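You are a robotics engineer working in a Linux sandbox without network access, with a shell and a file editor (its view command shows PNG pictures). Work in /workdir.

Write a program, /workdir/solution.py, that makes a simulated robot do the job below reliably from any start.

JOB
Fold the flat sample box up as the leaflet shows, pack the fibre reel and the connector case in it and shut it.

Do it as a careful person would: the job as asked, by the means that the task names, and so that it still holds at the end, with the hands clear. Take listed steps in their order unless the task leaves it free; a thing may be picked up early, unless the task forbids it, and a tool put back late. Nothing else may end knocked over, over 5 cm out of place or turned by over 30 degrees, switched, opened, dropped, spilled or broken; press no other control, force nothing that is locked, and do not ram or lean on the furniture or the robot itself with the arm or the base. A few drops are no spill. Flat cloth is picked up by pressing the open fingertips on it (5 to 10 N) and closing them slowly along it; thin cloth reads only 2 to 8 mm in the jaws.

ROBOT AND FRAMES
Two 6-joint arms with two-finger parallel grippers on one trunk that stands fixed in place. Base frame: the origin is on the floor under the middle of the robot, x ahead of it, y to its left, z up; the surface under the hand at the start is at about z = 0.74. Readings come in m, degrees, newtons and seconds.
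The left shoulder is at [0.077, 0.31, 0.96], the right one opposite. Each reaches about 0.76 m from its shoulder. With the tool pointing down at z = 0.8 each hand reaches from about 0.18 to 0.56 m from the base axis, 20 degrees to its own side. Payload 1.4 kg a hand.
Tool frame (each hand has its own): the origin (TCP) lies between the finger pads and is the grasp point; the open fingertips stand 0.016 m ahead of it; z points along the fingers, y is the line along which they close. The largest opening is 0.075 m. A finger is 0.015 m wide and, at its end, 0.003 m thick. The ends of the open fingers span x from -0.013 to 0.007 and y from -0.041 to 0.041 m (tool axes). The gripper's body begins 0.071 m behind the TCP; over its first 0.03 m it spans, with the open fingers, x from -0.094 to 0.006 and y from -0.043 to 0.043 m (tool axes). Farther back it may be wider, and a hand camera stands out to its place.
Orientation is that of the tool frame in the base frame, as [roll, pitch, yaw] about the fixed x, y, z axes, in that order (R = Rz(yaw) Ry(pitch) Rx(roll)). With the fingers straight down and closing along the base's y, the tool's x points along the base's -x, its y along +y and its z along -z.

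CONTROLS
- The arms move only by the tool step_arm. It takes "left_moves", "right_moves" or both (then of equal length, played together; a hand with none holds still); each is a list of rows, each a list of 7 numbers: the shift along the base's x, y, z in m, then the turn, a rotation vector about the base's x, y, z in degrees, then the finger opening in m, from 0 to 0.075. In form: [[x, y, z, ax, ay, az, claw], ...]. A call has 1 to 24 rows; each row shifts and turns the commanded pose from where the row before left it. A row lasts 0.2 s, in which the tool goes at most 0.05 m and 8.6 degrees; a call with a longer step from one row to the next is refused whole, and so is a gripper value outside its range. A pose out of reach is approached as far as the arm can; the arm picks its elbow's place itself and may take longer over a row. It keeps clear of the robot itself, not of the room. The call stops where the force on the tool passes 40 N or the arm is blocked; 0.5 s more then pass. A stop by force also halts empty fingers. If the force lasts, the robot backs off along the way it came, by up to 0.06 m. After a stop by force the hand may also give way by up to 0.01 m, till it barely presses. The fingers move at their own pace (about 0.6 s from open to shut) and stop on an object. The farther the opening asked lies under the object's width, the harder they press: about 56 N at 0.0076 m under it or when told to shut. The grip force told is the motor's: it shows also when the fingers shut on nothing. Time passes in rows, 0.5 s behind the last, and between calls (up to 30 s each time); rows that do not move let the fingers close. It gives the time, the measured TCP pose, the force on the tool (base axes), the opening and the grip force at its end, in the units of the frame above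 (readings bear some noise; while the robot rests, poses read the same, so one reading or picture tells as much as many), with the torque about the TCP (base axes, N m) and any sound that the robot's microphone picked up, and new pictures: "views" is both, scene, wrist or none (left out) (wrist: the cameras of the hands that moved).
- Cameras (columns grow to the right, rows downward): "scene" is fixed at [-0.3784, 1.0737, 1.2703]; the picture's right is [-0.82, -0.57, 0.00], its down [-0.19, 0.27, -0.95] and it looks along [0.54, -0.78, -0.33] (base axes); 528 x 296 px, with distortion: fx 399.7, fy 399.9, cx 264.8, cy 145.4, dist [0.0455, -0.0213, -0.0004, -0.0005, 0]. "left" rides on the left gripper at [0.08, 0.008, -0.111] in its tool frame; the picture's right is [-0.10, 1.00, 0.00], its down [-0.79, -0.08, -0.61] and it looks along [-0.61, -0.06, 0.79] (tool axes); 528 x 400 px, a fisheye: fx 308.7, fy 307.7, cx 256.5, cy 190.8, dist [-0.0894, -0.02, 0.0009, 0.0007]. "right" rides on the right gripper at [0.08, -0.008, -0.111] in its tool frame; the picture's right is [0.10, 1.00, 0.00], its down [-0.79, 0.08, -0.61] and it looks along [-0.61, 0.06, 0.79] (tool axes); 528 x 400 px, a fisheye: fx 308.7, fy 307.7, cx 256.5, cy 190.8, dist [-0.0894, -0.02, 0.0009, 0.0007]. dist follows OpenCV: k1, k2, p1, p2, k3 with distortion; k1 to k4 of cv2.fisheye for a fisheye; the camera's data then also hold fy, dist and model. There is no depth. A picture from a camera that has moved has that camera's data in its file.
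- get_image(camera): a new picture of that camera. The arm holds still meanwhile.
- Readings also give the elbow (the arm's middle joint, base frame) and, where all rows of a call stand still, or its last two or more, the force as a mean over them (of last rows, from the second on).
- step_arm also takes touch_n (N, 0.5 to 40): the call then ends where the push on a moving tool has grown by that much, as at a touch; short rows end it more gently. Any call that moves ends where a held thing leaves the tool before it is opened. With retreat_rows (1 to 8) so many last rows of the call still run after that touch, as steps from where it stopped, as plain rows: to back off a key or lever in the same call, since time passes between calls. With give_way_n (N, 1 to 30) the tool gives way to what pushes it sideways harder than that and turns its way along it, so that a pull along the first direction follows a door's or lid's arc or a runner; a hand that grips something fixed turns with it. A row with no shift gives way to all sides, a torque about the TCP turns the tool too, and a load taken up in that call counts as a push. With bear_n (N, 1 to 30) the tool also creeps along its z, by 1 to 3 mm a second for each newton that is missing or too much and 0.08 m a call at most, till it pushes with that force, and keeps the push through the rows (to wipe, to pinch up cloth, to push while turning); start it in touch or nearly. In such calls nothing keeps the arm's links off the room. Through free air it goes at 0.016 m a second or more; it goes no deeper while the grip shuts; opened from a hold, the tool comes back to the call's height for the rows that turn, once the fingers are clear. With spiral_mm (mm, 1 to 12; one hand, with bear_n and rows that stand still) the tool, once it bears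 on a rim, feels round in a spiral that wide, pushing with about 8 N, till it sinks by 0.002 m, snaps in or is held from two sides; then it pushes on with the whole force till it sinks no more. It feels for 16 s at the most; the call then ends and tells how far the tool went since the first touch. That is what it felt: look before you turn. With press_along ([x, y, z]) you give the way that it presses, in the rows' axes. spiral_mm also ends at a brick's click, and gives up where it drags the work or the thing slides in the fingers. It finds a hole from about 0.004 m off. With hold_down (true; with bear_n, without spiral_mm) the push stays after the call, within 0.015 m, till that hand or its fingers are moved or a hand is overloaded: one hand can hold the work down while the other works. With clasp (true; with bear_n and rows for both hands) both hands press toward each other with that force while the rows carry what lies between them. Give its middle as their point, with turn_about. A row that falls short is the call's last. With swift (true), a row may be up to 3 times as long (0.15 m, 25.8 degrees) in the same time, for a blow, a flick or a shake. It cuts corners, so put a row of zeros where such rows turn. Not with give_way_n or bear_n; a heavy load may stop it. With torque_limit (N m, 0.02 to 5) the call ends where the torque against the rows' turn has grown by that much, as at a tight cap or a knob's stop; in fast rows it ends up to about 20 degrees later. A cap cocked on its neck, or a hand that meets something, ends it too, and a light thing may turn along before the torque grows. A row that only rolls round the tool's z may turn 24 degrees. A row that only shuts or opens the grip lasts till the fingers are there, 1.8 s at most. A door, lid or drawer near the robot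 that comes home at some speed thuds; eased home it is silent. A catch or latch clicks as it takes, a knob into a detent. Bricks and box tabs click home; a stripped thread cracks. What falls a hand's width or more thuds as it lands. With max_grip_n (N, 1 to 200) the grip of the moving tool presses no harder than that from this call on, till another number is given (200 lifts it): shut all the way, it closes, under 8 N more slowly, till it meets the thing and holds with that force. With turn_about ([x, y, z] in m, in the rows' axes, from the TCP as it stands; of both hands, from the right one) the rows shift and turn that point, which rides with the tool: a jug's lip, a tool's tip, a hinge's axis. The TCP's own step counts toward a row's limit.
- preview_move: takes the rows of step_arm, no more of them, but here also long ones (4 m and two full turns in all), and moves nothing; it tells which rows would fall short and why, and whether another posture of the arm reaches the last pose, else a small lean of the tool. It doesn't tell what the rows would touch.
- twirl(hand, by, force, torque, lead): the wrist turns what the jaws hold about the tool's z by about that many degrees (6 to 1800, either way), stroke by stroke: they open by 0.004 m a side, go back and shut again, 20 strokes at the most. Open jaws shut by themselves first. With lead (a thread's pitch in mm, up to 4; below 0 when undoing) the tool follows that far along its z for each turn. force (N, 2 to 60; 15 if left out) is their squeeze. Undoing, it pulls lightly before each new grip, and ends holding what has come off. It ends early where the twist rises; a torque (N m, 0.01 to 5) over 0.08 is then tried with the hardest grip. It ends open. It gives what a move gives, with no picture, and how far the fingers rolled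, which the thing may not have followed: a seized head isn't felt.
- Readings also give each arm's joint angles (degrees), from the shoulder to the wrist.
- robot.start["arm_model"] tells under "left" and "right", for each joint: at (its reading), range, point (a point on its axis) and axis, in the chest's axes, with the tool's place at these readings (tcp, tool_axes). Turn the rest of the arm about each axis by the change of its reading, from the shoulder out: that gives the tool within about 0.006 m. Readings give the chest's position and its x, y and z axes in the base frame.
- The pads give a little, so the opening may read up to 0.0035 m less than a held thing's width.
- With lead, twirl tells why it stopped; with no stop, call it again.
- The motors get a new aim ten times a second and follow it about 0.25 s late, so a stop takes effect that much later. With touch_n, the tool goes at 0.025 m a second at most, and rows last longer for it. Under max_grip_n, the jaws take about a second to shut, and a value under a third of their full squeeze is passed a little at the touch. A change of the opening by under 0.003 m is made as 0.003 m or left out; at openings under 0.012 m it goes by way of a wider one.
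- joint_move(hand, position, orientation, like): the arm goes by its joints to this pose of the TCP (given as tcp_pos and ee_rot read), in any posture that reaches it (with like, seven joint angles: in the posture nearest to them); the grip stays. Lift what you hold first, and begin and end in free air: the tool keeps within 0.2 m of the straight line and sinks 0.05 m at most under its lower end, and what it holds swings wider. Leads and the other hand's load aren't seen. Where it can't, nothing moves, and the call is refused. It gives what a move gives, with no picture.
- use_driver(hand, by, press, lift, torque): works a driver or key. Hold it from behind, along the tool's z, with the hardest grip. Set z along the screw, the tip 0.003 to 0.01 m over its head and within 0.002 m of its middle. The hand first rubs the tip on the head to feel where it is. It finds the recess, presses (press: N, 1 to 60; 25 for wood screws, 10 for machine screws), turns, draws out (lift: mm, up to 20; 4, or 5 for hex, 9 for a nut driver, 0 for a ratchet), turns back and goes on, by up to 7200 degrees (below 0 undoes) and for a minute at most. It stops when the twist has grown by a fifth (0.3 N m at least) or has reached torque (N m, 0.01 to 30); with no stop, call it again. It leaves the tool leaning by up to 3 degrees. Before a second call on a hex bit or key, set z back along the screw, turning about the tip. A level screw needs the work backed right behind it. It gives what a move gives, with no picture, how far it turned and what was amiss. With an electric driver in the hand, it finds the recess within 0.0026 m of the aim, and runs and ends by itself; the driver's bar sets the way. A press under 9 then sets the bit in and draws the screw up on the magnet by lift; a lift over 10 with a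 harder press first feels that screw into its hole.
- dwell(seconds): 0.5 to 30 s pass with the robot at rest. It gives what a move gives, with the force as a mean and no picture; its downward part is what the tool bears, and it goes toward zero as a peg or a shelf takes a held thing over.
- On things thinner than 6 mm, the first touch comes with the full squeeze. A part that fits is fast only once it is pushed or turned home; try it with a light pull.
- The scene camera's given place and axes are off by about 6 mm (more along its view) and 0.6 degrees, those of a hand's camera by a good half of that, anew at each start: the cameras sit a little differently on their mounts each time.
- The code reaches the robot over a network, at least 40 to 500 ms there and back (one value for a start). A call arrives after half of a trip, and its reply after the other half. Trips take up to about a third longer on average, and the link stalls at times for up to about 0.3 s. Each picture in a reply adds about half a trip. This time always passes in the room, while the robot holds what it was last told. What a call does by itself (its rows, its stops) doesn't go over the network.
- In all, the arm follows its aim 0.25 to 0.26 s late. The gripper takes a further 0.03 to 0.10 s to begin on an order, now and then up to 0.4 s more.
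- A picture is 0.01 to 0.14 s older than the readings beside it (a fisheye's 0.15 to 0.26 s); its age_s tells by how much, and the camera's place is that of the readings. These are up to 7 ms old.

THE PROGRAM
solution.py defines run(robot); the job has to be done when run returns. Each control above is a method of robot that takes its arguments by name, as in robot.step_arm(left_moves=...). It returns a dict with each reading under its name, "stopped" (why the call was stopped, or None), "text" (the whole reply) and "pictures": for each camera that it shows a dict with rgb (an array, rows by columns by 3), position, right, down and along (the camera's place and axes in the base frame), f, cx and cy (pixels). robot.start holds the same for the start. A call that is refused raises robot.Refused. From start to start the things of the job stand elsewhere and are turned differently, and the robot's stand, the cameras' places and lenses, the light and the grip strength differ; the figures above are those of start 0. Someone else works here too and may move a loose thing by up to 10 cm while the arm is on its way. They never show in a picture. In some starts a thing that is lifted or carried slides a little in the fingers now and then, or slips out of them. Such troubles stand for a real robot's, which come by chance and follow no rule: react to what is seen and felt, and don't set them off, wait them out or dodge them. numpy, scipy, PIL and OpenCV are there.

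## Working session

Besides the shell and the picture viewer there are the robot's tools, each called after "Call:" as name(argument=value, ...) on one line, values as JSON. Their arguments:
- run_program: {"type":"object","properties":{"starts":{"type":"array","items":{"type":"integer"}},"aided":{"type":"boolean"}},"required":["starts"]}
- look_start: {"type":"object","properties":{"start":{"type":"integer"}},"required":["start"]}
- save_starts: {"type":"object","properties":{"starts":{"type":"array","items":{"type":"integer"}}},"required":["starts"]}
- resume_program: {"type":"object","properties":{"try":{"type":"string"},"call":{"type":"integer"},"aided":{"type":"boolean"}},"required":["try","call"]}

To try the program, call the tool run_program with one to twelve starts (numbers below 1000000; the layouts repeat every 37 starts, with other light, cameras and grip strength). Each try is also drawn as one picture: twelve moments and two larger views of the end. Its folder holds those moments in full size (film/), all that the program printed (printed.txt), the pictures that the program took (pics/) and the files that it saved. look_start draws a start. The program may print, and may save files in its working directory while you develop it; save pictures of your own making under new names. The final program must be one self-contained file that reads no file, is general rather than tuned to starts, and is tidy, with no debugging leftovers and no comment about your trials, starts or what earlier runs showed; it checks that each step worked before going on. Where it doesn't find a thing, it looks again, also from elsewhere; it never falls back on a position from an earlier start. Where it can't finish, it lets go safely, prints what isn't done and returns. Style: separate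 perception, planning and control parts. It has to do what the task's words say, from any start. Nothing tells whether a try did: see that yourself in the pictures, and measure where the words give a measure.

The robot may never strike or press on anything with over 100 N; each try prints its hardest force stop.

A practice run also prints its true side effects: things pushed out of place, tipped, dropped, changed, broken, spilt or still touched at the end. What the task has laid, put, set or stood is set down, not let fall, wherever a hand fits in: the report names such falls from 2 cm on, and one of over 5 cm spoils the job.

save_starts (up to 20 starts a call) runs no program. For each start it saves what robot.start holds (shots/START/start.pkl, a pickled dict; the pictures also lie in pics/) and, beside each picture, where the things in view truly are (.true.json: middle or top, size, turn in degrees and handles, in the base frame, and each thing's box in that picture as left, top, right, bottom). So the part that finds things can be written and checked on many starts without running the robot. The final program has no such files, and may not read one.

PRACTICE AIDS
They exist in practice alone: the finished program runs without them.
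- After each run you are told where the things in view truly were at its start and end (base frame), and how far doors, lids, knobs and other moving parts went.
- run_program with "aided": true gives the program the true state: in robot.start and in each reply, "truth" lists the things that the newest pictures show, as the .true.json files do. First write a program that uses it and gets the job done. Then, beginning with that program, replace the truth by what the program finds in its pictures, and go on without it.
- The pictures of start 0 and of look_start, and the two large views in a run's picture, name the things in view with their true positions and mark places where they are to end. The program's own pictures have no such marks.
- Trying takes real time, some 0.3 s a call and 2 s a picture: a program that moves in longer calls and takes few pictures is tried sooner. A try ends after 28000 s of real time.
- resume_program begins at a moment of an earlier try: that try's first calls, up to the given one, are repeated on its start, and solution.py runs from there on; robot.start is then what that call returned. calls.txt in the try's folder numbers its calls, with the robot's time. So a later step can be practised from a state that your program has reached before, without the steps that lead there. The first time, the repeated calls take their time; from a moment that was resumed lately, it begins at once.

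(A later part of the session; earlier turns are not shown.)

```bash
cd /workdir; cat src/15_hull.py src/60_plan.py
```

```text
def _balls(a, b, radius, count):
    return [(*point, radius) for point in np.linspace(a, b, count)]


FINGER_BALLS = np.array(
    _balls((-0.002, 0.001, 0.012), (0.003, 0.001, 0.012), 0.004, 2)
    + _balls((-0.011, 0.002, 0.001), (0.002, 0.002, 0.001), 0.005, 2)
    + _balls((-0.022, 0.003, -0.014), (0, 0.003, -0.014), 0.007, 3)
    + _balls((-0.036, 0.008, -0.033), (-0.003, 0.008, -0.033), 0.010, 3)
    + _balls((-0.05, 0.013, -0.052), (-0.005, 0.013, -0.052), 0.012, 3))
CAMERA_BALLS = np.array([(0.093, 0, -0.126, 0.028)] + _balls((0, 0, -0.125), (0.055, 0, -0.125), 0.01, 3))
PALM_BALLS = np.array([(x, y, -0.076, 0.021) for x in (-0.078, -0.044, -0.01) for y in (-0.029, 0, 0.029)]
                      + _balls((-0.044, 0, -0.11), (-0.044, 0, -0.18), 0.034, 4))
LINK_BALLS = {
    1: np.array(_balls(JOINT_POINTS[1] + (0, 0, 0.08), JOINT_POINTS[2], 0.044, 5)),
    2: np.array(_balls(JOINT_POINTS[2] + (-0.05, 0, 0.02), JOINT_POINTS[3], 0.038, 7)
                + _balls(JOINT_POINTS[3] - (0, 0.015, 0), JOINT_POINTS[3] + (0, 0.015, 0), 0.038, 2)),
    3: np.array(_balls(JOINT_POINTS[4] + (0.012, 0, 0), JOINT_POINTS[4] - (0.055, 0, 0), 0.036, 3)
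                + [(*(JOINT_POINTS[4] - (0.025, 0, 0.035)), 0.032)]),
}
FINGERS = slice(0, 2 * len(FINGER_BALLS))
BULK = slice(FINGERS.stop, None)
GUARDED = slice(FINGERS.stop + len(CAMERA_BALLS), None)
BODY_BLOCKS = np.array([[(-0.09, -0.435, 0.79), (0.162, 0.435, 0.865)],
                        [(-0.08, -0.08, 0), (0.08, 0.08, 0.79)],
                        [(-0.09, -0.04, 0.86), (0, 0.04, 2)]])


def carried(pose, balls):
    return np.concatenate([apply(pose, balls[:, :3]), balls[:, 3:]], axis=1)


def hull(hand, q, width):
    """Balls (x, y, z, radius) that fill an arm: fingers, camera, palm, then the links."""
    motions = link_motions(q)
    finger = FINGER_BALLS + (0, width / 2, 0, 0)
    tool = np.concatenate([finger, finger * (1, -1, 1, 1), CAMERA_BALLS, PALM_BALLS])
    balls = np.concatenate([carried(motions[-1] @ TOOL_AT_ZERO, tool)]
                           + [carried(motions[link], own) for link, own in LINK_BALLS.items()])
    return balls if hand == "left" else balls * (1, -1, 1, 1)


def gap_between(a, b):
    return (cdist(a[:, :3], b[:, :3]) - a[:, 3:] - b[:, 3]).min()


def gap_to_block(balls, low, high):
    beyond = np.maximum(low - balls[:, :3], balls[:, :3] - high)
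    return (np.sqrt((np.maximum(beyond, 0) ** 2).sum(-1)) + np.minimum(beyond.max(-1), 0) - balls[:, 3]).min()


# ---------------------------------------------------------------------------
# Planning
# ---------------------------------------------------------------------------

HOVER = 0.06        # height from which the hands come down on their work
HOPELESS = -0.02   # leeway below which an option is not judged any further
AMPLE = 0.015       # leeway beyond which more is of no use


def stance(camera_side, lean=0, roll=0):
    """Tool orientation, fingers down. camera_side is the heading of the tool's x in degrees;
    lean tips the hand toward its camera, roll toward its +y finger."""
    return rz(camera_side) @ rx(180) @ ry(-lean) @ rx(roll)


def tilted(direction, angle, camera_side):
    """Tool orientation with the hand tipped by an angle toward a heading."""
    return turn(rz(direction)[:, 1], np.radians(angle)) @ stance(camera_side)


def placed(point, rotation, at=(0, 0, TIP)):
    """Tool pose that puts its point `at` on a point."""
    return frame(np.asarray(point) - rotation @ at, rotation)


def lowest_corner(rotation):
    """The point of the shut fingertips that meets a level surface."""
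    corners = np.array(list(product((-0.005, 0.007), (-0.003, 0.003), [TIP])))
    weights = np.exp(-(corners - corners[0]) @ rotation[2] / 0.0004)
    return weights @ corners / weights.sum()


def other(hand):
    return HANDS[hand == "left"]


def rest_pose(hand):
    return frame((0.31, 0.38 if hand == "left" else -0.38, 0.955), stance(180))


class Room:
    """Frames on the table's near edge and on the leaflet's foot, with x pointing away from the robot."""

    def __init__(self, edge, leaflet):
        self.edge, self.leaflet = edge, leaflet

    def inside(self, point):
        """How far a point lies inside the table's edge."""
        return (point - self.edge[:3, 3]) @ self.edge[:3, 0]

    def leaflet_gap(self, balls):
        x, y, z = apply(inv(self.leaflet), balls[:, :3]).T
        sides = np.array([0.47 * z - 0.88 * x, abs(y) - 0.215, z - 0.27])
        return (norm(np.maximum(sides, 0), axis=0) + np.minimum(sides.max(0), 0) - balls[:, 3]).min()


class Item:
    """A thing to be packed: a block or a disc at a pose on the table."""

    SIZES = {"reel": np.array([0.054, 0.054, 0.026]), "case": np.array([0.081, 0.047, 0.024])}

    def __init__(self, name, pose):
        self.name, self.pose, self.size = name, pose, self.SIZES[name]

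    def seen_at(self, pose):
        """Take a pose from a picture, which cannot tell one end of the case from the other, nor how the reel is turned."""
        turned = wrap(2 * (heading(pose) - heading(self.pose))) / 2 * (self.name == "case")
        self.pose = frame(pose[:3, 3], turn(UP, heading(self.pose) + turned))

    def lies_in(self, box):
        return (abs(self.balls(inv(box.pose) @ self.pose)[:, :2]) < (HALF_X - 0.013, HALF_Y - 0.018)).all()

    def gap(self, balls):
        local = carried(inv(self.pose), balls)
        return gap_to_block(local, self.size * (-0.5, -0.5, 0), self.size * (0.5, 0.5, 1))

    def balls(self, pose):
        """Balls that fill the item at a pose."""
        if self.name == "reel":
            spots = [0.015 * rz(angle)[:2, 0] for angle in range(0, 360, 60)]
        else:
            spots = product((-0.031, -0.01, 0.01, 0.031), (-0.014, 0.014))
        return carried(pose, np.array([(x, y, 0.012, 0.012) for x, y in spots]))

    def gap_to_outline(self, points):
        """Distance in plan to the convex outline of some points."""
        borders = ConvexHull(points[:, :2]).equations
        reach = 0.027 if self.name == "reel" else abs(borders[:, :2] @ self.pose[:2, :2]) @ self.size[:2] / 2
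        return (borders[:, :2] @ self.pose[:2, 3] + borders[:, 2] - reach).max()


class Reach:
    """What one hand would do at some goals: its leeway and the room that its arm would take."""

    def __init__(self, hand, leeway, balls=None, sent=None, share=1.0, stretch=0.0):
        self.hand, self.leeway, self.balls, self.sent = hand, leeway, balls, sent
        self.share, self.stretch = share, stretch

    def leeway_to(self, reach):
        return min(gap_between(self.balls, reach.balls) - 0.008, gap_between(self.sent, reach.sent) - 0.02)


class Planner:
    """Chooses stances and ways that keep clear of the robot, the room, the box and the items.
    The poses of packed items are in the box's frame."""

    def __init__(self, rig, room, box):
        self.rig, self.room, self.box = rig, room, box
        self.items, self.packed, self.tried = {}, {}, []

    def leeway(self, balls, sent, box, touched):
        gaps = [gap_to_block(sent, *BODY_BLOCKS.transpose(1, 0, 2)[:, :, None]) - 0.02,
                self.room.leaflet_gap(balls) - 0.012,
                (balls[BULK, 2] - balls[BULK, 3]).min() - TABLE_Z - 0.004,
                box.gap(balls[BULK]), 2 * box.gap(balls[FINGERS], touched)]
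        gaps += [item.gap(balls) for name, item in self.items.items() if name not in touched]
        return min(gaps + [2 * item.gap(carried(inv(box.pose), balls)) + 0.005 for item in self.packed.values()])

    def reach(self, hand, goals, box=None, touched=()):
        """Judge goals for one hand; `touched` names what its fingers are meant to meet."""
        model, leeway, share = self.rig.model(hand), 1.0, 1.0
        joints = []
        for goal in goals:
            joints.append(model.joints(goal.pose))
            leeway = min(leeway, 0.0015 * (joint_room(joints[-1]) - 2))
            if leeway < 0:
                return Reach(hand, leeway - 0.05)
        hovering = [model.joints(frame(HOVER * UP) @ goal.pose) for goal in goals[:1] + goals[1:][-1:]]
        leeway = min(leeway, 0.003 * (min(map(joint_room, hovering)) - 1))
        balls, guarded = [], []
        for goal, q in zip(goals, joints):
            strain, given = strain_for(hand, q, goal.wrench)
            balls.append(model.hull(q, goal.width))
            sent = hull(hand, q + strain, goal.width)
            guarded += [sent[GUARDED], hull(hand, q, 0)[GUARDED]]
            leeway = min(leeway, 0.003 * joint_room(q + strain),
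                         self.leeway(balls[-1], sent, goal.box or box or self.box, touched))
            share = min(share, given)
            if leeway < HOPELESS:
                return Reach(hand, leeway)
        guarded += [hull(hand, q, 0)[GUARDED] for q in hovering if len(goals) > 1]
        stretch = max(0, 60 - np.degrees(min(q[2] for q in joints)))
        return Reach(hand, leeway, np.concatenate(balls), np.concatenate(guarded), share, stretch)

    def standing(self, hand, q, width):
        """The room that a hand takes in free air."""
        return Reach(hand, 1.0, self.rig.model(hand).hull(q, width), hull(hand, q, width)[GUARDED])

    def parked(self, hand):
        """The room that a hand takes where it is."""
        servo = self.rig.servos[hand]
        here = self.standing(hand, servo.q, servo.width)
        here.sent = np.r_[here.sent, hull(hand, servo.q + servo.strain, servo.width)[GUARDED]]
        return here

    @staticmethod
    def worth(reach, cost, beside=None):
        leeway = reach.leeway
        if beside is not None and reach.balls is not None:
            leeway = min(leeway, reach.leeway_to(beside))
        return min(leeway, AMPLE) + 3 * min(leeway, 0) - cost

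    def ranked(self, hand, options, box=None, touched=(), beside=None):
        """Options (anything with key goals and a cost) as (worth, option, reach), best first."""
        judged = [(option, self.reach(hand, option.keys(), box, touched)) for option in options]
        ranking = [(self.worth(reach, self.cost(option) + 0.03 * (1 - reach.share) + option.FINE * reach.stretch, beside),
                    option, reach) for option, reach in judged]
        return sorted(ranking, key=lambda entry: -entry[0])

    def cost(self, option):
        """An option costs more if one like it has been tried in this step, evidently in vain."""
        return option.cost + 0.003 * sum(stroke.resembles(option) for stroke in self.tried)

    def best_pair(self, firsts, seconds, cost=lambda a, b: 0):
        """The best two options, one from each ranking, that can be carried out side by side."""
        best = (-np.inf, None, None)
        for worth_a, a, reach_a in firsts:
            for worth_b, b, reach_b in seconds:
                bound = min(worth_a, worth_b) + 0.3 * max(worth_a, worth_b) - cost(a, b)
                if bound > best[0] and reach_a.balls is not None and reach_b.balls is not None:
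                    apart = reach_a.leeway_to(reach_b)
                    worth = bound + min(apart - AMPLE, 0) + 3 * min(apart, 0)
                    if worth > best[0]:
                        best = (worth, a, b)
        return best

    def viewpoints(self, hand, focus, groups, stances):
        """Poses from which a hand's camera looks at a focus, as (share seen of some groups of points,
        goal, joint angles). A stance is (camera side, lean, roll, distance)."""
        rig, beside, found = self.rig, self.parked(other(hand)), []
        lens = rig.first_pictures[hand]
        for camera, lean, roll, distance in stances:
            goal = Goal(placed(focus, stance(camera, lean, roll), (-0.008, 0, distance)), rig.servos[hand].width)
            q = rig.model(hand).joints(goal.pose)
            if joint_room(q) < 4:
                continue
            here = self.standing(hand, q, goal.width)
            if min(self.leeway(here.balls, here.balls, self.box, ()), here.leeway_to(beside)) < 0.012:
                continue
            view = inv(rig.camera(hand, q))
            balls = carried(view, np.r_[here.balls, beside.balls])
            balls = balls[norm(balls[:, :3], axis=1) > balls[:, 3] + 0.03]
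            shares = []
            for points in groups:
                points = apply(view, points)
                along = balls[:, :3] @ (points / norm(points, axis=1)[:, None]).T
                hit = (along > 0) & ((balls[:, :3] ** 2).sum(1)[:, None] - along ** 2 < balls[:, 3:] ** 2)
                shares.append((lens.shows(lens.project(points), 14) & ~(hit & (along < norm(points, axis=1))).any(0)).mean())
            found.append((np.mean(shares), goal, q))
        return found

    def route(self, hand, end, width):
        """Joint angles by way of which a hand gets to the angles `end`, and the leeway that they lack."""
        model, start = self.rig.model(hand), self.rig.servos[hand].aim
        beside = self.parked(other(hand))

        def raised(q, height):
            pose = model.tool(q)
            inward = np.r_[sided(hand, frame(JOINT_POINTS[0]))[:2, 3] - pose[:2, 3], 0]
            higher = [model.joints(frame(height * UP + share * inward) @ pose) for share in (0, 0.07, 0.15)]
            return next((angles for angles in higher if joint_room(angles) > 1), q)

        def free(q):
            here = self.standing(hand, q, width)
            balls = here.balls
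            return min(self.leeway(balls, balls, self.box, ()), self.box.gap(balls), here.leeway_to(beside),
                       (balls[FINGERS, 2] - balls[FINGERS, 3]).min() - TABLE_Z)

        def lack(way):
            joints = spread_out([start, *way, end], np.radians(4))
            tips = np.array([model.tool(q)[:3, 3] for q in joints])
            wanted = np.minimum(ends + 0.25 * cdist(tips, tips[[0, -1]]) - 0.003, 0.02).min(1)
            return max(need - free(q) for need, q in zip(wanted, joints))

        def ways():
            yield []
            for height in (0.05, 0.11, 0.17):
                yield [raised(start, height), raised(end, height)]
            rest = model.joints(rest_pose(hand))
            for height in (0.04, 0.12):
                first, last = raised(start, height), raised(end, height)
                yield [first, np.r_[first[:5], last[5]], last]
                yield [first, np.r_[last[:5], first[5]], last]
                yield [first, np.r_[rest[:5], first[5]], np.r_[rest[:5], last[5]], last]
            for length, direction in product((0.06, 0.13), range(0, 360, 45)):
                first, last = (model.joints(frame(length * (rz(direction)[:, 0] + 0.3 * UP)) @ model.tool(q)) for q in (start, end))
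                if joint_room(first) > 1:
                    yield [first, raised(first, 0.06), raised(end, 0.06)]
                if joint_room(last) > 1:
                    yield [raised(start, 0.06), raised(last, 0.06), last]

        ends, best = np.array([free(start), free(end)]), ([], np.inf)
        for count, way in enumerate(ways()):
            best = min(best, (way + [end], lack(way)), key=lambda entry: entry[1])
            if best[1] <= (0 if count < 9 else 0.006):
                break
        return best[0], max(best[1], -ends[1])
```

```bash
cd /workdir; cat src/35_track.py; cat src/20_box.py
```

```text
NAMES = list(PANELS)
CREASES = NAMES[1:]


def _panel_edges():
    """Points round all panels of the flat blank: place, direction, number of the panel, and whether on a cut edge."""
    parts = []
    for number, (name, (parent, _, _, outline)) in enumerate(PANELS.items()):
        ring = np.c_[outline, np.full(len(outline), CARD / 2)]
        points, directions = along_segments(zip(ring, np.roll(ring, -1, 0)), 0.0025, 0.001)
        joined = [each for each in PANELS if each == parent or PANELS[each][0] == name]
        cut = np.min([(points[:, :2] @ BORDERS[each][:, :2].T + BORDERS[each][:, 2]).max(1) for each in joined], axis=0) > 0.0006
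        parts.append((points, directions, np.full(len(points), number), cut))
    return [np.concatenate(column) for column in zip(*parts)]


EDGE_POINTS, EDGE_DIRECTIONS, EDGE_PANEL, EDGE_CUT = _panel_edges()
RINGS = [spread_out(np.c_[[*panel[3], panel[3][0]], np.full(len(panel[3]) + 1, CARD / 2)], 0.025) for panel in PANELS.values()]
RING_PANEL = np.concatenate([np.full(len(ring), number) for number, ring in enumerate(RINGS)])
RING_POINTS, RING_ENDS = np.concatenate(RINGS), np.cumsum([len(ring) for ring in RINGS])[:-1]
ALL_BORDERS = np.array([np.resize(BORDERS[name], (8, 3)) for name in PANELS])


def family(name):
    """The numbers of a panel and of all that hang on it."""
    return [NAMES.index(name)] + [number for child in CREASES if PANELS[child][0] == name for number in family(child)]


def posed(poses, panels, points):
    """Points of the flat blank, each moved with its panel."""
    return np.einsum("nij,nj->ni", poses[panels, :3, :3], points) + poses[panels, :3, 3]


def in_sight(poses, panels, points):
    """Which points no other panel hides; poses and points are in the camera's frame."""
    back = inv(poses)
    eyes, rays = back[:, None, :3, 3], points @ back[:, :3, :3].transpose(0, 2, 1)
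    shares = (CARD / 2 - eyes[..., 2]) / (rays[..., 2] + 1e-12)
    crossings = (eyes + shares[..., None] * rays)[..., :2]
    inside = (crossings @ ALL_BORDERS[..., :2].transpose(0, 2, 1) + ALL_BORDERS[:, None, :, 2]).max(-1) < 0.0005
    return ~(inside & (shares > 0) & (shares < 0.995) & (panels != np.arange(len(poses))[:, None])).any(0)


class Sight:
    """What a picture says about the box: where there is card, and where there are edges."""

    def __init__(self, picture):
        self.picture, self.view = picture, inv(picture.pose)
        rows, columns = np.indices(picture.grey.shape)
        free = picture.shows(np.stack([columns, rows], -1)) & (cv2.dilate(picture.hidden, np.ones((5, 5))) == 0)
        free &= cv2.dilate(np.uint8(picture.blue | picture.yellow), np.ones((7, 7))) == 0
        self.free = cv2.erode(np.float32(free), np.ones((5, 5)))
        self.votes = cv2.resize(np.float32(free * (2 * picture.card - 1)), None, fx=0.5, fy=0.5, interpolation=cv2.INTER_AREA)
        shade = np.log(picture.grey + 0.08)
        slope = cv2.Sobel(shade, -1, 1, 0) ** 2 + cv2.Sobel(shade, -1, 0, 1) ** 2
        rough = np.sqrt(cv2.GaussianBlur(slope, (0, 0), 1.3)) / 8
        usual = np.median(np.r_[rough[free & picture.card], 0.008])
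        self.rough = np.log(rough / (0.012 + 1.5 * usual) + 0.3)
        self.edges = np.clip(self.rough, -0.6, 1.2) * self.free

    def silhouette(self, poses, scale):
        pixels = self.picture.project(posed(self.view @ poses, RING_PANEL, RING_POINTS))
        mask = np.zeros([int(scale * size) for size in self.free.shape], np.uint8)
        for ring in np.split(np.int32(8 * (scale * (pixels + 0.5) - 0.5)), RING_ENDS):
            cv2.fillPoly(mask, [ring], 1, shift=3)
        return mask

    def cover(self, poses):
        """How much card the panels cover, less what else they cover."""
        return cv2.sumElems(self.votes * self.silhouette(poses, 0.5))[0]

    def edge_fit(self, poses, chosen):
        """How well some points of the model's edges lie on edges of the picture; a crease need not show."""
        poses = self.view @ poses
        points = posed(poses, EDGE_PANEL[chosen], EDGE_POINTS[chosen])
        seen = in_sight(poses, EDGE_PANEL[chosen], points)
        pixels, cut = self.picture.project(points[seen]), EDGE_CUT[chosen][seen]
        fits = self.picture.sample(self.edges, pixels)
        taken = np.zeros(self.edges.shape, np.float32)
        columns, rows = np.clip(np.rint(pixels), 0, np.array(taken.shape[::-1]) - 1).astype(int).T
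        np.add.at(taken, (rows, columns), 1)
        crowd = cv2.boxFilter(taken, -1, (5, 5), normalize=False)[rows, columns]
        return (np.where(cut, fits, np.maximum(fits, 0)) * np.minimum(1, 1.7 / crowd)).sum()

    def measure(self, poses, reach):
        """Look across the model's edges. Returns for all that are in sight: panel, point of the flat blank,
        pixel found, direction of the search times its weight, and whether anything was found."""
        picture, local = self.picture, self.view @ poses
        points = posed(local, EDGE_PANEL, EDGE_POINTS)
        directions = np.einsum("nij,nj->ni", local[EDGE_PANEL, :3, :3], EDGE_DIRECTIONS)
        facing = np.sign((local[EDGE_PANEL, :3, 2] * points).sum(1))
        directions *= -facing[:, None]
        outward = np.cross(directions, points / norm(points, axis=1)[:, None])
        outward /= norm(outward, axis=1)[:, None] + 1e-9
        face = CARD / 2 * np.sign((local[EDGE_PANEL, :3, 2] * outward).sum(1))
        rims = EDGE_POINTS + face[:, None] * UP
        beyond = picture.project(posed(local, EDGE_PANEL, rims) + 0.008 * norm(points, axis=1)[:, None] * outward)
        outer = picture.sample(self.silhouette(poses, 1), beyond) == 0
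        seen = in_sight(local, EDGE_PANEL, points) & (picture.sample(self.free, picture.project(points)) > 0.9)
        parts = []
        for chosen, flat, image, kind, least, weight in ((seen & outer, rims, picture.warmth, "edge", 0.03, 1.0),
                                                         (seen & ~outer & EDGE_CUT, EDGE_POINTS, -self.rough, "line", 0.1, 0.4)):
            found, normals, hit = search_across(picture, image, IDENTITY, posed(local, EDGE_PANEL, flat)[chosen],
                                                directions[chosen], reach, kind, least)
            if kind == "line":
                hit &= picture.sample(self.rough, found) > 0.1
            parts.append((EDGE_PANEL[chosen], flat[chosen], found, weight * normals, hit))
        return [np.concatenate(column) for column in zip(*parts)]


class Tracker:
    """Fits the pose of the box and the angles of its creases to pictures, after a move that should have
    turned the box `before` into the `expected` one by working on some creases.

    A state is x, y and heading of the box and then all angles, in mm and degrees. A rocked box lies on its lid."""

    def __init__(self, before, expected, worked, rocked):
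        self.sights, self.rocked = [], rocked
        expected = expected.folded({name: 0 for name in CREASES if abs(expected.angle(name)) < 8 and name not in ("lid", "back")})
        self.prior = self.state_of(expected)
        self.change = np.r_[0, 0, 0, (self.prior - self.state_of(before))[3:]]
        spreads = {name: 3 if abs(expected.angle(name)) > 4 else 1.5 for name in CREASES}
        for name in worked:
            change, parent = abs(expected.angle(name) - before.angle(name)), PANELS[name][0]
            for each in CREASES:
                if PANELS[each][0] == name or each == parent and abs(expected.angle(each)) > 4:
                    spreads[each] = max(spreads[each], min(change, 10))
            spreads[name] = max(spreads[name], np.clip(change, 6, 15))
        self.spreads = np.array([12, 12, 5, *spreads.values()], float)

    @staticmethod
    def state_of(box):
        return np.r_[1000 * box.pose[:2, 3], np.degrees(heading(box.pose)), [box.angle(name) for name in CREASES]]

    @staticmethod
    def box_of(state):
        return Box(on_table(*state[:2] / 1000, np.radians(state[2])), zip(CREASES, state[3:]))

    def poses(self, state):
        motions = panel_poses(dict(zip(CREASES, state[3:])))
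        pose = on_table(*state[:2] / 1000, np.radians(state[2]))
        return (pose @ rocking(motions) if self.rocked else pose) @ np.array([motions[name] for name in NAMES])

    def score(self, state, edges=None):
        poses = self.poses(state)
        score = -6 * np.log1p(((state - self.prior) / self.spreads)[3:] ** 2 / 2).sum()
        for sight in self.sights:
            score += 0.25 * sight.cover(poses) + (0 if edges is None else sight.edge_fit(poses, edges))
        return score

    def slide(self, state, steps):
        """Shift and turn the box while that makes its outline fit better."""
        moves = np.array([move for move in product((-1, 0, 1), repeat=3) if 0 < np.count_nonzero(move) < 3]) * (1, 1, 0.35)
        best = self.score(state)
        for step in steps:
            for _ in range(12):
                tried = state + np.pad(step * moves, ((0, 0), (0, len(CREASES))))
                scores = [self.score(each) for each in tried]
                if max(scores) <= best:
                    break
                best, state = max(scores), tried[np.argmax(scores)]
        return state

    def scan(self, state, name, span):
        """The state with the best angle of one crease."""
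        index = 3 + CREASES.index(name)
        edges = np.isin(EDGE_PANEL, family(name) + [NAMES.index(PANELS[name][0])])
        low, step = (-65 if "ear" in kind(name) else -5), 0.42 / FOLDS.get(kind(name), (0.04,))[0] ** 0.6
        angles = state[index] + step * np.arange(-(span // step), span // step + 1)
        tried = [np.r_[state[:index], angle, state[index + 1:]] for angle in angles if low < angle < 135 or angle == state[index]]
        return max(tried, key=lambda each: self.score(each, edges))

    def unbend(self, state):
        """The state with the best share of the lid's rise between its own crease and the back wall's."""
        way = np.r_[0, 0, 0, [(name == "back") - (name == "lid") for name in CREASES]]
        tried = [self.scan(self.scan(state + change * way, "lid", 10), "flap", 25) for change in range(-28, 29, 7)]
        return max(tried, key=lambda each: self.score(each, EDGE_PANEL >= 0))

    def roam(self):
        """Take the box to have been pushed away from where it was expected."""
        shifts = np.pad(list(product(range(-120, 121, 30), range(-120, 121, 30), (0, -15, 15, -30, 30))), ((0, 0), (0, len(CREASES))))
        likely = sorted(self.prior + shifts, key=self.score)[-4:]
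        self.prior = max((self.slide(state, (12, 5)) for state in likely), key=self.score)

    def search(self):
        """Find the state roughly; it may lie anywhere between how the box was before and how it is expected."""
        for sight in self.sights:
            sight.view = inv(sight.picture.pose)
        state = self.slide(self.prior, (12, 5))
        if abs(self.change).max() > 1:
            state = max((state - share * self.change for share in np.arange(-0.2, 1.01, 0.05)),
                        key=lambda each: self.score(each, EDGE_PANEL >= 0))
        for wide, steps in ((8, (5, 2)), (1.2, (2,))):
            state = self.slide(state, steps)
            for name, spread in zip(CREASES, self.spreads[3:]):
                if spread > 2:
                    state = self.scan(state, name, wide * spread)
            if wide > 2 and self.spreads[3 + CREASES.index("back")] > 5:
                state = self.unbend(state)
        return state

    def refine(self, state):
        """Fit the state, and small errors of the cameras' poses, to the edges."""
        count, scale = len(state), np.r_[0.001, 0.001, 0.001, 0.004, 0.004, 0.004]
        x, views = np.r_[state, np.zeros(6 * len(self.sights))], [inv(sight.picture.pose) for sight in self.sights]
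        for reach in (5, 4, 3, 2):
            measures = [sight.measure(self.poses(x[:count]), reach) for sight in self.sights]

            def misfit(x):
                poses, errors = self.poses(x[:count]), []
                for sight, view, error, (panels, points, found, normals, hit) in zip(
                        self.sights, views, x[count:].reshape(-1, 6), measures):
                    sight.view = from_vector(scale * error) @ view
                    errors.append(((sight.picture.project(posed(sight.view @ poses, panels, points)) - found) * normals).sum(1) * hit)
                return np.concatenate(errors)

            for _ in range(2):
                errors = misfit(x)
                slopes = np.array([misfit(x + 0.01 * unit) - errors for unit in np.eye(len(x))]).T / 0.01
                weights = 0.3 / (1 + (errors / (0.25 * reach)) ** 2)
                away = np.r_[x[:count] - self.prior, x[count:]]
                pull = 1 / np.r_[self.spreads ** 2 + away[:count] ** 2 / 3, np.ones(len(x) - count)]
                doubt = inv(slopes.T * weights @ slopes + np.diag(pull))
                x = x - doubt @ (slopes.T @ (weights * errors) + pull * away)
            errors = misfit(x)
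        panels, hits = (np.concatenate([measure[column] for measure in measures]) for column in (0, 4))
        return Fit(self.box_of(x[:count]), dict(zip(CREASES, np.sqrt(np.diag(doubt))[3:])), panels, hits & (abs(errors) < 1))

    def fit(self, picture):
        """The box as it shows in this and the earlier pictures."""
        self.sights.append(Sight(picture))
        fit = self.refine(self.search())
        if fit.quality() < 0.55:
            prior = self.prior
            self.roam()
            elsewhere = self.refine(self.search())
            if elsewhere.quality() > fit.quality() + 0.08:
                return elsewhere
            self.prior = prior
        return fit


class Fit:
    """A box found in pictures: the standard errors of its angles, and which of the edge points sought were there."""

    def __init__(self, box, doubts, panels, fitted):
        self.box, self.doubts, self.panels, self.fitted = box, doubts, panels, fitted

    def quality(self, name="floor"):
        fitted = self.fitted[np.isin(self.panels, family(name))]
        return fitted.sum() / (len(fitted) + 8)


# ---------------------------------------------------------------------------
# Model of the box. Box frame: origin on the table under the middle of the floor panel,
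# y toward the lid, z up. A sign s (+1 or -1) names the side toward +x or -x.
# ---------------------------------------------------------------------------

CARD = 0.003
HALF_X, HALF_Y, WALL = 0.0865, 0.0765, 0.043
EAR_Y, LID_Y, FLAP_Y, WING_X, TUCK = 0.0731, 0.1196, 0.2626, 0.0822, 0.035
LID = FLAP_Y - LID_Y


def _panels():
    """name: (parent, point on the crease, axis that folds it up, outline in the flat blank)."""
    def both(half):
        return half + [(-x, y) for x, y in half[::-1]]

    table = {
        "floor": (None, (0, 0), (1, 0, 0), both([(86.5, -76.5), (86.5, 76.5)])),
        "front": ("floor", (0, -76.5), (-1, 0, 0), both([(87.5, -119.5), (87.5, -76.5)])),
        "rim": ("front", (0, -119.5), (-1, 0, 0), both([(84, -126.3), (84, -119.5)])),
        "inner": ("rim", (0, -126.3), (-1, 0, 0), both(
            [(29, -168), (31, -170.8), (63, -170.8), (65, -168), (81.3, -168), (83.5, -126.3)])),
        "back": ("floor", (0, 76.5), (1, 0, 0), both([(86.5, 76.5), (86.5, 119.6)])),
        "lid": ("back", (0, 119.6), (1, 0, 0), both([(82.2, 119.6), (82.2, 262.6)])),
        "flap": ("lid", (0, 262.6), (1, 0, 0), both([(78.5, 262.6), (65, 297.5)])),
    }
    for s in (1, -1):
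        def put(name, parent, point, axis, outline):
            table[name, s] = (parent, (s * point[0], point[1]), axis,
                              [(s * x, y) for x, y in outline][::s])
        put("side", "floor", (86.5, 0), (0, -s, 0),
            [(86.5, -73.1), (129.5, -73.1), (129.5, 73.1), (86.5, 73.1)])
        put("front ear", ("side", s), (108, -73.1), (-1, 0, 0),
            [(89.5, -129), (117, -129), (127.5, -107), (127.5, -73.1), (89.5, -73.1)])
        put("back ear", ("side", s), (108, 73.1), (1, 0, 0),
            [(89.5, 73.1), (127.5, 73.1), (127.5, 103), (117, 124), (89.5, 124)])
        put("wing", "lid", (82.2, 190), (0, -s, 0),
            [(82.2, 124), (92, 129), (102, 138), (110.5, 149.5), (117.2, 163), (117.2, 243.5),
             (82.2, 256)])
    return {name: (parent, np.r_[np.array(point) / 1000, CARD / 2], axis, np.array(outline) / 1000)
            for name, (parent, point, axis, outline) in table.items()}


PANELS = _panels()
SIDES, WINGS, FRONT_EARS, BACK_EARS = ([(name, 1), (name, -1)] for name in ("side", "wing", "front ear", "back ear"))
FRONT_PARTS = ["front", "rim", "inner"] + FRONT_EARS
BACK_PARTS = ["back", "lid", "flap"] + WINGS + BACK_EARS


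def panel_poses(folds):
    """Motion of each panel from the flat blank, for crease angles given in degrees."""
    poses = {None: np.eye(4)}
    for name, (parent, point, axis, _) in PANELS.items():
        angle = folds.get(name, 0)
        poses[name] = poses[parent] @ hinge(point, axis, np.radians(angle)) if angle else poses[parent]
    return poses


def rocking(motions):
    """How the box moves when its lid is pressed onto the table."""
    return frame((0, apply(motions["back"], (0, LID_Y, 0))[1] - LID_Y, 0)) @ inv(motions["lid"])


BENT, RESTING = (13, 21, 44, 79, 103, 128, 145, 168, 173), (0, 7, 20, 39, 52, 67, 82, 94, 101)


def springs_back(angle):
    """The angle at which a crease comes to rest after it has been bent to an angle."""
    return np.interp(angle, BENT, RESTING)


def crease_strain(angle, rest):
    """The share of its full moment with which a crease resists at an angle."""
    return np.clip((angle - rest) / (np.interp(rest, RESTING, BENT) - max(rest, 0)), 0, 1)


def _borders(outline):
    """Half planes (a, b, c) with a x + b y + c <= 0 inside the outline's convex hull."""
    return ConvexHull(outline).equations


BORDERS = {name: _borders(panel[3]) for name, panel in PANELS.items()}


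class Box:
    """The box as it is believed to be: its pose and the angles of its creases."""

    def __init__(self, pose, folds=()):
        self.pose, self.folds = pose, dict(folds)
        self.motions = panel_poses(self.folds)
        self.raised = [name for name, panel in PANELS.items()
                       if (np.c_[panel[3], np.ones(len(panel[3]))] @ (pose @ self.motions[name])[2, [0, 1, 3]]).max()
                       > TABLE_Z + 0.006]

    def at(self, pose):
        """The same box, slid over the table to another pose."""
        box = copy(self)
        box.pose = pose
        return box

    def folded(self, folds):
        return Box(self.pose, {**self.folds, **folds})

    def sagged(self):
        """The box with its creases as they yield to the floor's weight when that hangs from the lid."""
        return self.folded({"lid": 0.8 * self.angle("lid") - 3, "back": self.angle("back") - 2.5})

    def rocked(self):
        """The box as it lies when its lid is pressed onto the table."""
        return Box(self.pose @ rocking(self.motions), self.folds)

    def on(self, name, x, y):
        """Where a point of the flat blank's upper face is, that lies on a panel."""
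        return apply(self.pose @ self.motions[name], (x, y, CARD))

    def angle(self, name):
        return float(self.folds.get(name, 0))

    def rolled(self):
        return self.angle("front") > 75 and self.angle("rim") + self.angle("inner") > 160

    def point(self, x, y, z=CARD):
        return apply(self.pose, (x, y, z))

    def crease(self, name, along=0):
        """Frame on a crease: x across the parent panel, y along the crease, z out of the parent."""
        parent, point, axis, _ = PANELS[name]
        local = frame(point + along * abs(np.array(axis)), np.array([cross(axis, UP), axis, UP]).T)
        return self.pose @ self.motions[parent] @ local

    def outline(self, name):
        outline = PANELS[name][3]
        return apply(self.pose @ self.motions[name], np.c_[outline, np.full(len(outline), CARD / 2)])

    def corners(self):
        return np.concatenate([self.outline(name) for name in PANELS])

    def middle(self):
        """About the centre of mass."""
        return self.point(0, 0.055, 0)

    def shows(self, points, camera):
        """The share of some points that the box does not hide from a camera."""
        poses = inv(camera) @ self.pose @ np.array([self.motions[name] for name in PANELS])
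        return in_sight(poses, -1, 0.97 * apply(inv(camera), points)).mean()

    def gap(self, balls, ignored=()):
        """Least distance from balls to the panels that stand off the table."""
        least = 1.0
        for name in self.raised:
            if name not in ignored:
                pose = self.pose @ self.motions[name]
                points = (balls[:, :3] - pose[:3, 3]) @ pose[:3, :3]
                beside = (points[:, :2] @ BORDERS[name][:, :2].T + BORDERS[name][:, 2]).max(1)
                off = np.hypot(np.maximum(beside, 0), points[:, 2] - CARD / 2)
                least = min(least, (off - balls[:, 3]).min() - CARD / 2)
        return least
```

```bash
cd /workdir; cat src/64_steps.py; cat dev/ed.py
```

```text
GOOD = 0.012            # worth of a plan that needs no bettering


class Plan:
    """A stroke of one hand, with the hold that the other hand keeps meanwhile."""

    def __init__(self, worth=-1.0, stroke=None, hold=None):
        self.worth, self.stroke, self.hold = worth, stroke, hold
        self.rock = self.horn = None

    def spring(self, box):
        """Tell the holds on the lid how far it stands off the table until they press it."""
        for hold in (self.rock, self.hold):
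            local = apply(inv(box.rocked().pose @ box.motions["lid"]), hold.spot) if hold else (0, 0)
            if local[1] > LID_Y:
                hold.sprung = box.on("lid", *local[:2]) - hold.spot
        return self


class Tactics:
    """Plans the steps of the folding: which hand does what, and where the box has to lie for it."""

    def __init__(self, planner):
        self.planner = planner

    def together(self, box, strokes, touched, spots, press, slack, present=None, hands=HANDS, held=("lid",)):
        """The best stroke and hold, by either hand; `slack` is how far aside the hold may be."""
        planner, best = self.planner, Plan()
        spots = [spot for spot in spots if planner.room.inside(spot) > 0.02]

        def cost(stroke, hold):
            return 0.3 * max(0, abs(apply(inv(stroke.crease), hold.spot)[1]) - slack)

        for hand in hands:
            firsts = planner.ranked(hand, strokes(hand), box, touched)[:8]
            if firsts and 1.3 * firsts[0][0] > best.worth and firsts[0][0] > -0.02 and spots:
                seconds = planner.ranked(other(hand), Hold.options(other(hand), spots, press), box, held)[:30]
                if present and present.hand != hand:
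                    seconds += [(worth + 0.004, *rest) for worth, *rest in planner.ranked(other(hand), [present], box, held)]
                best = max(best, Plan(*planner.best_pair(firsts, seconds, cost)), key=lambda plan: plan.worth)
        return best

    def level_stroke(self, way, box, name, touched, slack, present, spots=None, press=15.0, hands=HANDS, **details):
        length, width, alongs, levers, asides = FOLDS[kind(name)]
        spots = spots or [apply(box.crease(name, aside), (lever, 0, CARD / 2)) for lever in levers for aside in asides]

        def strokes(hand):
            return [option for along in alongs
                    for option in way.options(hand, box.crease(name, along), length, CREASE_MOMENT * width, **details)]

        return self.together(box, strokes, touched, spots, press, slack, present, hands)

    def prise(self, box, name, present=None):
        plan = self.level_stroke(Prise, box, name, ["lid", "flap"], 0.015, present, press=14)
        if plan.stroke and self.planner.room.inside(apply(plan.stroke.crease, (-plan.stroke.length, 0, 0))) < 0.025:
            return Plan()
        return plan

    def lift(self, box, name, present=None):
        return self.level_stroke(Lift, box, name, ["lid", "flap"], 0.05, present)

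    def pinch(self, box, name, present=None):
        """A pinch. A panel of the floor is first raised off the table by a press on the lid.
        The front wall is taken by the inner wall, and the floor is held while it is turned up."""
        length, _, alongs, levers, asides = FOLDS[kind(name)]
        panel, root, touched = ("inner", 0.0498, ["rim", "inner"]) if name == "front" else (name, 0, [])
        rocks = PANELS[name][0] == "floor"
        lying = box.sagged().rocked() if rocks else box

        def strokes(hand):
            return [option for along in alongs for option in Pinch.options(
                hand, box.crease(panel, along), length - root,
                start=box.angle(panel), root=root, rocking=lying.pose @ inv(box.pose))]

        if not rocks:
            return max((Plan(*self.planner.ranked(hand, strokes(hand), box, [name, "lid"])[0][:2]) for hand in HANDS),
                       key=lambda plan: plan.worth)
        hands = ["right" if box.pose[1, 1] > 0 else "left"]
        spots = [lying.on("lid", x, y) for x in (-0.04, 0, 0.04) for y in (0.16, 0.19)]
        plan = self.together(box, strokes, [name] + touched, spots, 6, 1.0, None, hands)
        plan.rock, plan.hold = plan.hold, None
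        if plan.stroke and root:
            hand, spots = plan.rock.hand, [box.point(x, y) for x in asides for y in (-0.01, 0.02)]
            beside = self.planner.reach(plan.stroke.hand, plan.stroke.keys()[3:], box, [name] + touched)
            worth, plan.hold, _ = self.planner.ranked(hand, Hold.options(hand, spots, 12), box, ["lid"], beside)[0]
            plan.worth = min(plan.worth, worth + 0.004)
        return plan.spring(box)

    @staticmethod
    def laid(box, name):
        """The box as it lies when the parent of a panel is pressed onto the table."""
        return box.sagged().rocked() if PANELS[name][0] == "lid" else box

    def sweep(self, box, name, present=None):
        touched = [name] + [child for child, panel in PANELS.items() if panel[0] == name]
        return self.level_stroke(Sweep, self.laid(box, name), name, touched, 0.09, present).spring(box)

    def roll(self, box, name, present=None):
        spots = [box.point(x, y) for x in (-0.035, 0, 0.035) for y in (0.03, 0.05)]
        touched = ["front", "rim", "inner", ("front ear", 1), ("front ear", -1)]
        return self.level_stroke(Roll, box, name, touched, 0.06, present, spots, 12)

    def lid_strokes(self, way, hand, box):
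        _, width, alongs, _, _ = FOLDS["back"]
        length = WALL + 0.005 if way is Raise else 0.085
        return [option for along in alongs for option in way.options(
            hand, box.crease("back", along), length, CREASE_MOMENT * width, box=box)]

    def raise_back(self, box, name, present=None):
        spots = [box.point(x, y) for x in (-0.035, 0, 0.035) for y in (-0.015, 0.01)]
        return self.together(box.folded({"back": 90, "lid": 35}), lambda hand: self.lid_strokes(Raise, hand, box),
                             BACK_PARTS + SIDES, spots, 13, 0.09, present, held=[])

    def shut(self, box, name, present=None):
        planner, hand = self.planner, "left" if box.pose[1, 1] > 0 else "right"
        if box.angle("back") < 20:
            box = box.folded({"back": 35, "lid": 32})
        horns = [option for along in (0, -0.025, 0.025) for option in Shoehorn.options(other(hand), box.crease("back", along))]
        worth, stroke, horn = planner.best_pair(
            planner.ranked(hand, self.lid_strokes(Shut, hand, box), box, BACK_PARTS + SIDES)[:10],
            planner.ranked(other(hand), horns, box, FRONT_PARTS + BACK_PARTS)[:10],
            lambda a, b: 0.15 * norm(a.crease[:3, 3] - b.crease[:3, 3]) + 0.05 * abs(apply(inv(box.pose), b.crease[:3, 3])[0]))
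        plan = Plan(max(worth, -1), stroke, horn and horn.hold())
        plan.horn = horn
        return plan

    def tuck(self, box, name, present=None):
        crease = box.folded({("side", name[1]): 85}).crease(name, -0.012 * name[1])
        spots = [box.point(x, y) for x in (-0.04, 0.04) for y in [-0.04, 0.04] + [-0.145] * (box.angle("front") < 5)]
        spots += [box.point(x, 0.1) for x in (-0.04, 0.04) if box.angle("back") < 5]
        return self.together(box, lambda hand: Tuck.options(hand, crease, 0.04, CREASE_MOMENT * 0.038),
                             [name, ("side", name[1])], spots, 12, 1.0, present)

    def worth(self, box, steps, enough):
        """The worth of the poorest of some steps (planning method, panel), if it is above `enough`."""
        least = 1.0
        for method, name in steps:
            least = min(least, method(box, name).worth)
            if least <= enough:
                break
        return least

    def clearance(self, box):
        """How far the box keeps from the leaflet and the robot."""
        points = np.pad(box.corners(), ((0, 0), (0, 1)))
        gaps = [self.planner.room.leaflet_gap(points), gap_to_block(points, *BODY_BLOCKS[1])]
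        high = points[points[:, 2] > TABLE_Z + 0.03]
        gaps += [gap_to_block(high, BODY_BLOCKS[0][0] - 0.03 * UP, BODY_BLOCKS[0][1])] if len(high) else []
        return min(gaps)

    def room_for(self, box):
        """How far the box keeps from all things around and from falling off the table."""
        room, corners = self.planner.room, box.corners()
        gaps = [self.clearance(box), room.inside(box.middle()) - 0.03, room.inside(box.outline("floor")).min() + 0.045]
        return min(gaps + [item.gap_to_outline(corners) for item in self.planner.items.values()])

    def off_leaflet(self, box, pose):
        """A pose of the box, drawn back a little if that gets it clear of the leaflet."""
        lack = 0.015 - self.planner.room.leaflet_gap(np.pad(box.at(pose).corners(), ((0, 0), (0, 1))))
        return frame((-lack / 0.88, 0, 0)) @ pose if 0 < lack < 0.022 else pose

    def way_to(self, box, pose):
        """Poses of the box on its way to another pose."""
        middle = frame(apply(inv(box.pose), box.middle()) * (1, 1, 0))
        count = int(max(norm(pose[:3, 3] - box.pose[:3, 3]) / 0.02,
                        np.degrees(abs(wrap(heading(pose) - heading(box.pose)))) / 5)) + 2
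        return [blend(box.pose @ middle, pose @ middle, t) @ inv(middle) for t in np.linspace(0, 1, count)]

    @staticmethod
    def walls(box):
        """The walls by which the box can be taken."""
        walls = [("side", s) for s in (1, -1) if 35 < box.angle(("side", s)) < 110]
        return walls + ["front"] * box.rolled()

    def mover(self, box, pose):
        """The best way to bring the box to a pose: by a standing wall if there is one, else by dragging."""
        planner, poses = self.planner, self.way_to(box, pose)
        walls = self.walls(box)
        clear = min(self.room_for(box.at(on_way)) for on_way in poses)
        if clear < min(0.012, self.room_for(box) - 0.003):
            return -1.0, None
        if walls:
            ranking = [self.carries(hand, [option for wall in walls for option in Carry.options(hand, box, wall, poses)], box)[0]
                       for hand in HANDS]
            return max(ranking, key=lambda entry: entry[0])[:2]
        turning = abs(wrap(heading(pose) - heading(box.pose))) > 0.02
        spots = [(0, 0.05), (0, 0), (0, 0.095)]
        if turning:
            spots = list(product((-0.104, 0.104), [-0.1, 0.098] + [0.2] * (box.angle("lid") < 3)))
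        paths = [np.array([apply(on_way, (*spot, CARD)) for on_way in poses]) for spot in spots]
        paths = [path for path in paths if planner.room.inside(path).min() > 0.02]
        left, right = (planner.ranked(hand, Drag.options(hand, paths), box)[:25] for hand in HANDS)
        if turning:
            worth, *drags = planner.best_pair(left, right, lambda a, b: 0.05 * max(0, 0.3 - norm(a.spot - b.spot)))
        else:
            worth, *drags = max(left + right, key=lambda entry: entry[0], default=(-1, None))[:2]
        return max(worth, -1), Slide(poses, *drags)

    def carries(self, hand, options, box):
        """Rank grips on the walls; a wall that hangs over the table's edge is better left alone."""
        options = list(options)
        for option in options:
            option.cost += 0.3 * max(0, 0.015 - self.planner.room.inside(option.goal(box.pose).pose[:3, 3]))
        return self.planner.ranked(hand, options, box, SIDES + ["front", "rim", "inner"])

    def square(self, box, name, present=None):
        """A grip on a wall that sets it upright."""
        ranking = [self.carries(hand, Carry.options(hand, box, name, [box.pose]), box)[0] for hand in HANDS]
        return Plan(*max(ranking, key=lambda entry: entry[0])[:2])

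    def detour(self, box, pose, stops):
        """The first of two moves that bring the box to a pose by way of one of some stops, and the ease of both."""
        def length(start, end):
            return norm(end[:3, 3] - start[:3, 3]) + 0.1 * abs(wrap(heading(end) - heading(start)))

        for stop in sorted(stops, key=lambda stop: length(box.pose, stop) + length(stop, pose))[:60]:
            onward = self.mover(box.at(stop), pose)[0]
            ease, move = self.mover(box, stop) if onward > 0 else (-1, None)
            if ease > 0:
                return min(ease, onward), move
        return -1.0, None

    def place_for(self, box, steps, focus, detours=5):
        """How well the box can lie for some steps, and the move that brings it there (None to stay).
        Where no near place will do, it may take a second move."""
        best, yaw = (self.worth(box, steps, -1) + 0.003 + min(0, self.room_for(box) - 0.01), None), heading(box.pose)

        def effort(pose):
            x, y, _ = apply(pose, (*focus, 0))
            return (0.01 * norm(pose[:3, 3] - box.pose[:3, 3]) + 0.02 * np.hypot(x - 0.38, 0.5 * (y - 0.02))
                    + 0.005 * abs(np.sin(heading(pose))) + 0.002 * (not self.walls(box) and abs(wrap(heading(pose) - yaw)) > 0.02))

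        for far, turns, enough in ((False, range(-3, 4), GOOD), (True, range(-7, 9), 0.004)):
            if far and (best[0] > -0.002 or not detours):
                break
            yaws = [np.pi * (round(yaw / np.pi) + each / 8) for each in turns]
            if not self.walls(box):
                yaws = [yaw] + [each for each in yaws if abs(each - yaw) > 0.15]
            poses = [self.off_leaflet(box, on_table(x, y, each) @ frame((-focus[0], -focus[1], 0)))
                     for each in yaws for x in np.arange(0.26, 0.52, 0.03) for y in np.arange(-0.26 if far else -0.12, 0.24, 0.07)]
            stops = [pose for pose in poses if far and self.room_for(box.at(pose)) > 0.012]
            for pose in sorted(stops if far else poses, key=effort):
                if best[0] > enough - effort(pose):
                    break
                room = self.room_for(box.at(pose))
                loss = effort(pose) + 0.3 * max(0, 0.03 - room)
                worth = self.worth(box.at(pose), steps, best[0] + loss) - loss if room > 0.012 else -1
                if worth > max(best[0], -0.004 if far else -1):
                    ease, move = self.mover(box, pose)
                    if far and ease < 0 and detours:
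                        (ease, move), detours = self.detour(box, pose, stops), detours - 1
                    best = max(best, (min(worth, ease + 0.004), move), key=lambda entry: entry[0])
        return best

    def transfer(self, box, item, targets):
        """The best way to bring an item to one of some (pose, cost) targets."""
        planner, ranking = self.planner, []
        for hand in HANDS:
            grasps = [Transfer(hand, item, grasp, item.pose, cost) for grasp, cost in Transfer.grasps(item)]
            grasps = [entry[1] for entry in planner.ranked(hand, grasps, box, [item.name])[:8] if entry[0] > -0.03]
            options = [Transfer(hand, item, each.grasp, target, each.cost + cost) for each in grasps for target, cost in targets]
            ranking += planner.ranked(hand, options, box, [item.name])
        best, tried = Plan(-0.05), []
        vias = [None] + [box.point(*(0.17 * rz(angle)[:2, 0]), 0) for angle in range(0, 360, 45)]
        for worth, move, _ in sorted(ranking, key=lambda entry: -entry[0]):
            rotation = (move.target @ move.grasp)[:3, :3]
            if worth > best.worth + 0.004 and len(tried) < 10 and all(norm(rotation - each) > 0.5 for each in tried):
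                tried.append(rotation)
                for via in vias:
                    cost, way = self.carrying_way(box, move, via, worth - best.worth - 0.001)
                    if way:
                        best, move.way = Plan(worth - cost, move), way
        return best

    def places_in(self, box, item):
        """Where an item may lie in the box: along one of its walls, and opposite to what is in it already."""
        spots = np.array([(0.036, 0.002), (-0.036, 0.002), (0, 0.032), (0, -0.029)])
        for packed in self.planner.packed.values():
            spots = [max([*spots, *product((-0.045, 0.045), (-0.03, 0.033))], key=lambda spot: min(
                packed.gap(np.array([(*spot, 0.012, 0.027)])), 0.008) - 0.1 * norm(spot))]
        return [(box.pose @ frame((x, y, CARD), rz(angle)), 0.002 * (x == 0)) for x, y in spots
                for angle in (range(0, 360, 30) if item.name == "reel" else (90, 270) if x else (0, 180))]

    def pack(self, box, name, present=None):
        """The way of an item into a box whose lid does not stand between them."""
        item = self.planner.items[name]
        x, y, _ = apply(inv(box.pose), item.pose[:3, 3])
        return Plan() if y > 0.8 * abs(x) else self.transfer(box, item, self.places_in(box, item))

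    def draw_near(self, item):
        """The best way to slide an item toward the right shoulder by a press on its top; None if there is none."""
        planner, options = self.planner, []
        toward = np.degrees(np.arctan2(-0.3 - item.pose[1, 3], 0.06 - item.pose[0, 3]))
        ends = [apply(item.pose, (x * item.size[0], 0, item.size[2])) for x in ((-0.25, 0.25) if item.name == "case" else (0,))]
        for swerve, length in product((0, 30, -30, 60, -60), (0.12, 0.08)):
            shift = length * rz(toward + swerve)[:, 0]
            loads = np.concatenate([item.balls(frame(share * shift) @ item.pose) for share in np.linspace(0.2, 1, 5)])
            gaps = [each.gap(loads) for each in planner.items.values() if each is not item]
            if min(gaps + [planner.box.gap(loads), planner.room.inside(item.pose[:3, 3] + shift) - 0.05]) > 0.01:
                options += [Drag("right", max(ends, key=lambda end: end @ shift) + np.outer((0, 1), shift), tilted(toward, angle, toward + camera),
                                 0.0001 * (angle + abs(swerve)) - 0.1 * length)
                            for angle, camera in product((10, 25, 35, 43), (0, 90, -90, 180))]
        return next((drag for worth, drag, _ in planner.ranked("right", options, None, [item.name]) if worth > -0.03), None)

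    def carrying_way(self, box, move, via, limit):
        """Poses on which an item is carried as low as can be, and their cost; no poses if that passes a limit."""
        planner, item, model = self.planner, move.item, self.planner.rig.model(move.hand)
        ends = [item.pose[:3, 3] * (1, 1, 0), move.target[:3, 3] * (1, 1, 0)]
        points = spread_out(np.array(ends[:1] + [via * (1, 1, 0)] + ends[1:] if via is not None else ends), 0.015)
        poses = [frame(point + TABLE_Z * UP, blend(item.pose, move.target, min(t, 1))[:3, :3])
                 for point, t in zip(points, np.linspace(0, 1.6, len(points)))]

        def clear(pose, height):
            q = model.joints(move.goal(pose, 0, height).pose)
            if joint_room(q) < 1:
                return False
            hand, load = model.hull(q, item.size[1]), item.balls(frame(height * UP) @ pose)
            gaps = [planner.leeway(hand, hand, box, [item.name]), box.gap(load), planner.room.leaflet_gap(load)]
            gaps += [each.gap(carried(inv(box.pose), load)) for each in planner.packed.values()]
            return min(gaps + [each.gap(load) for each in planner.items.values() if each is not item]) > 0.004

        heights, cost = [], 0.0 if via is None else 0.002
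        for pose in poses[::-1]:
            heights.append(next((height for height in (0.014, 0.04, 0.056, 0.09) if clear(pose, height)), 9))
            cost += 0.02 * max(0, heights[-1] - 0.056) + 0.002 * (planner.room.inside(pose[:3, 3]) < 0.02)
            if cost > limit:
                return cost, []
        heights = maximum_filter1d(heights[::-1], 5)
        joints = [model.joints(move.goal(pose, 0, height).pose) for pose, height in zip(poses, heights)]
        if min(map(joint_room, joints)) < 0.5 or abs(np.diff(joints, axis=0)).max() > 1.0:
            return cost, []
        return cost, [frame(height * UP) @ pose for pose, height in zip(poses, heights)]


def sub(f,a,b,n=1):
    s=open(f).read();assert a in s,(f,a);open(f,'w').write(s.replace(a,b,n))
def cut(f,a,b,new=''):
    s=open(f).read();i=s.index(a);j=s.index(b,i);open(f,'w').write(s[:i]+new+s[j:])
import glob
H,ARM,HULL,B,SEE,CAL,C,P,W,S,A,J=[(glob.glob(f'/workdir/src/{n}_*.py')+[''])[0] for n in '00 10 15 20 30 40 50 60 62 64 70 80'.split()]
L='/workdir/src/75_look.py'
TR='/workdir/src/35_track.py'
```

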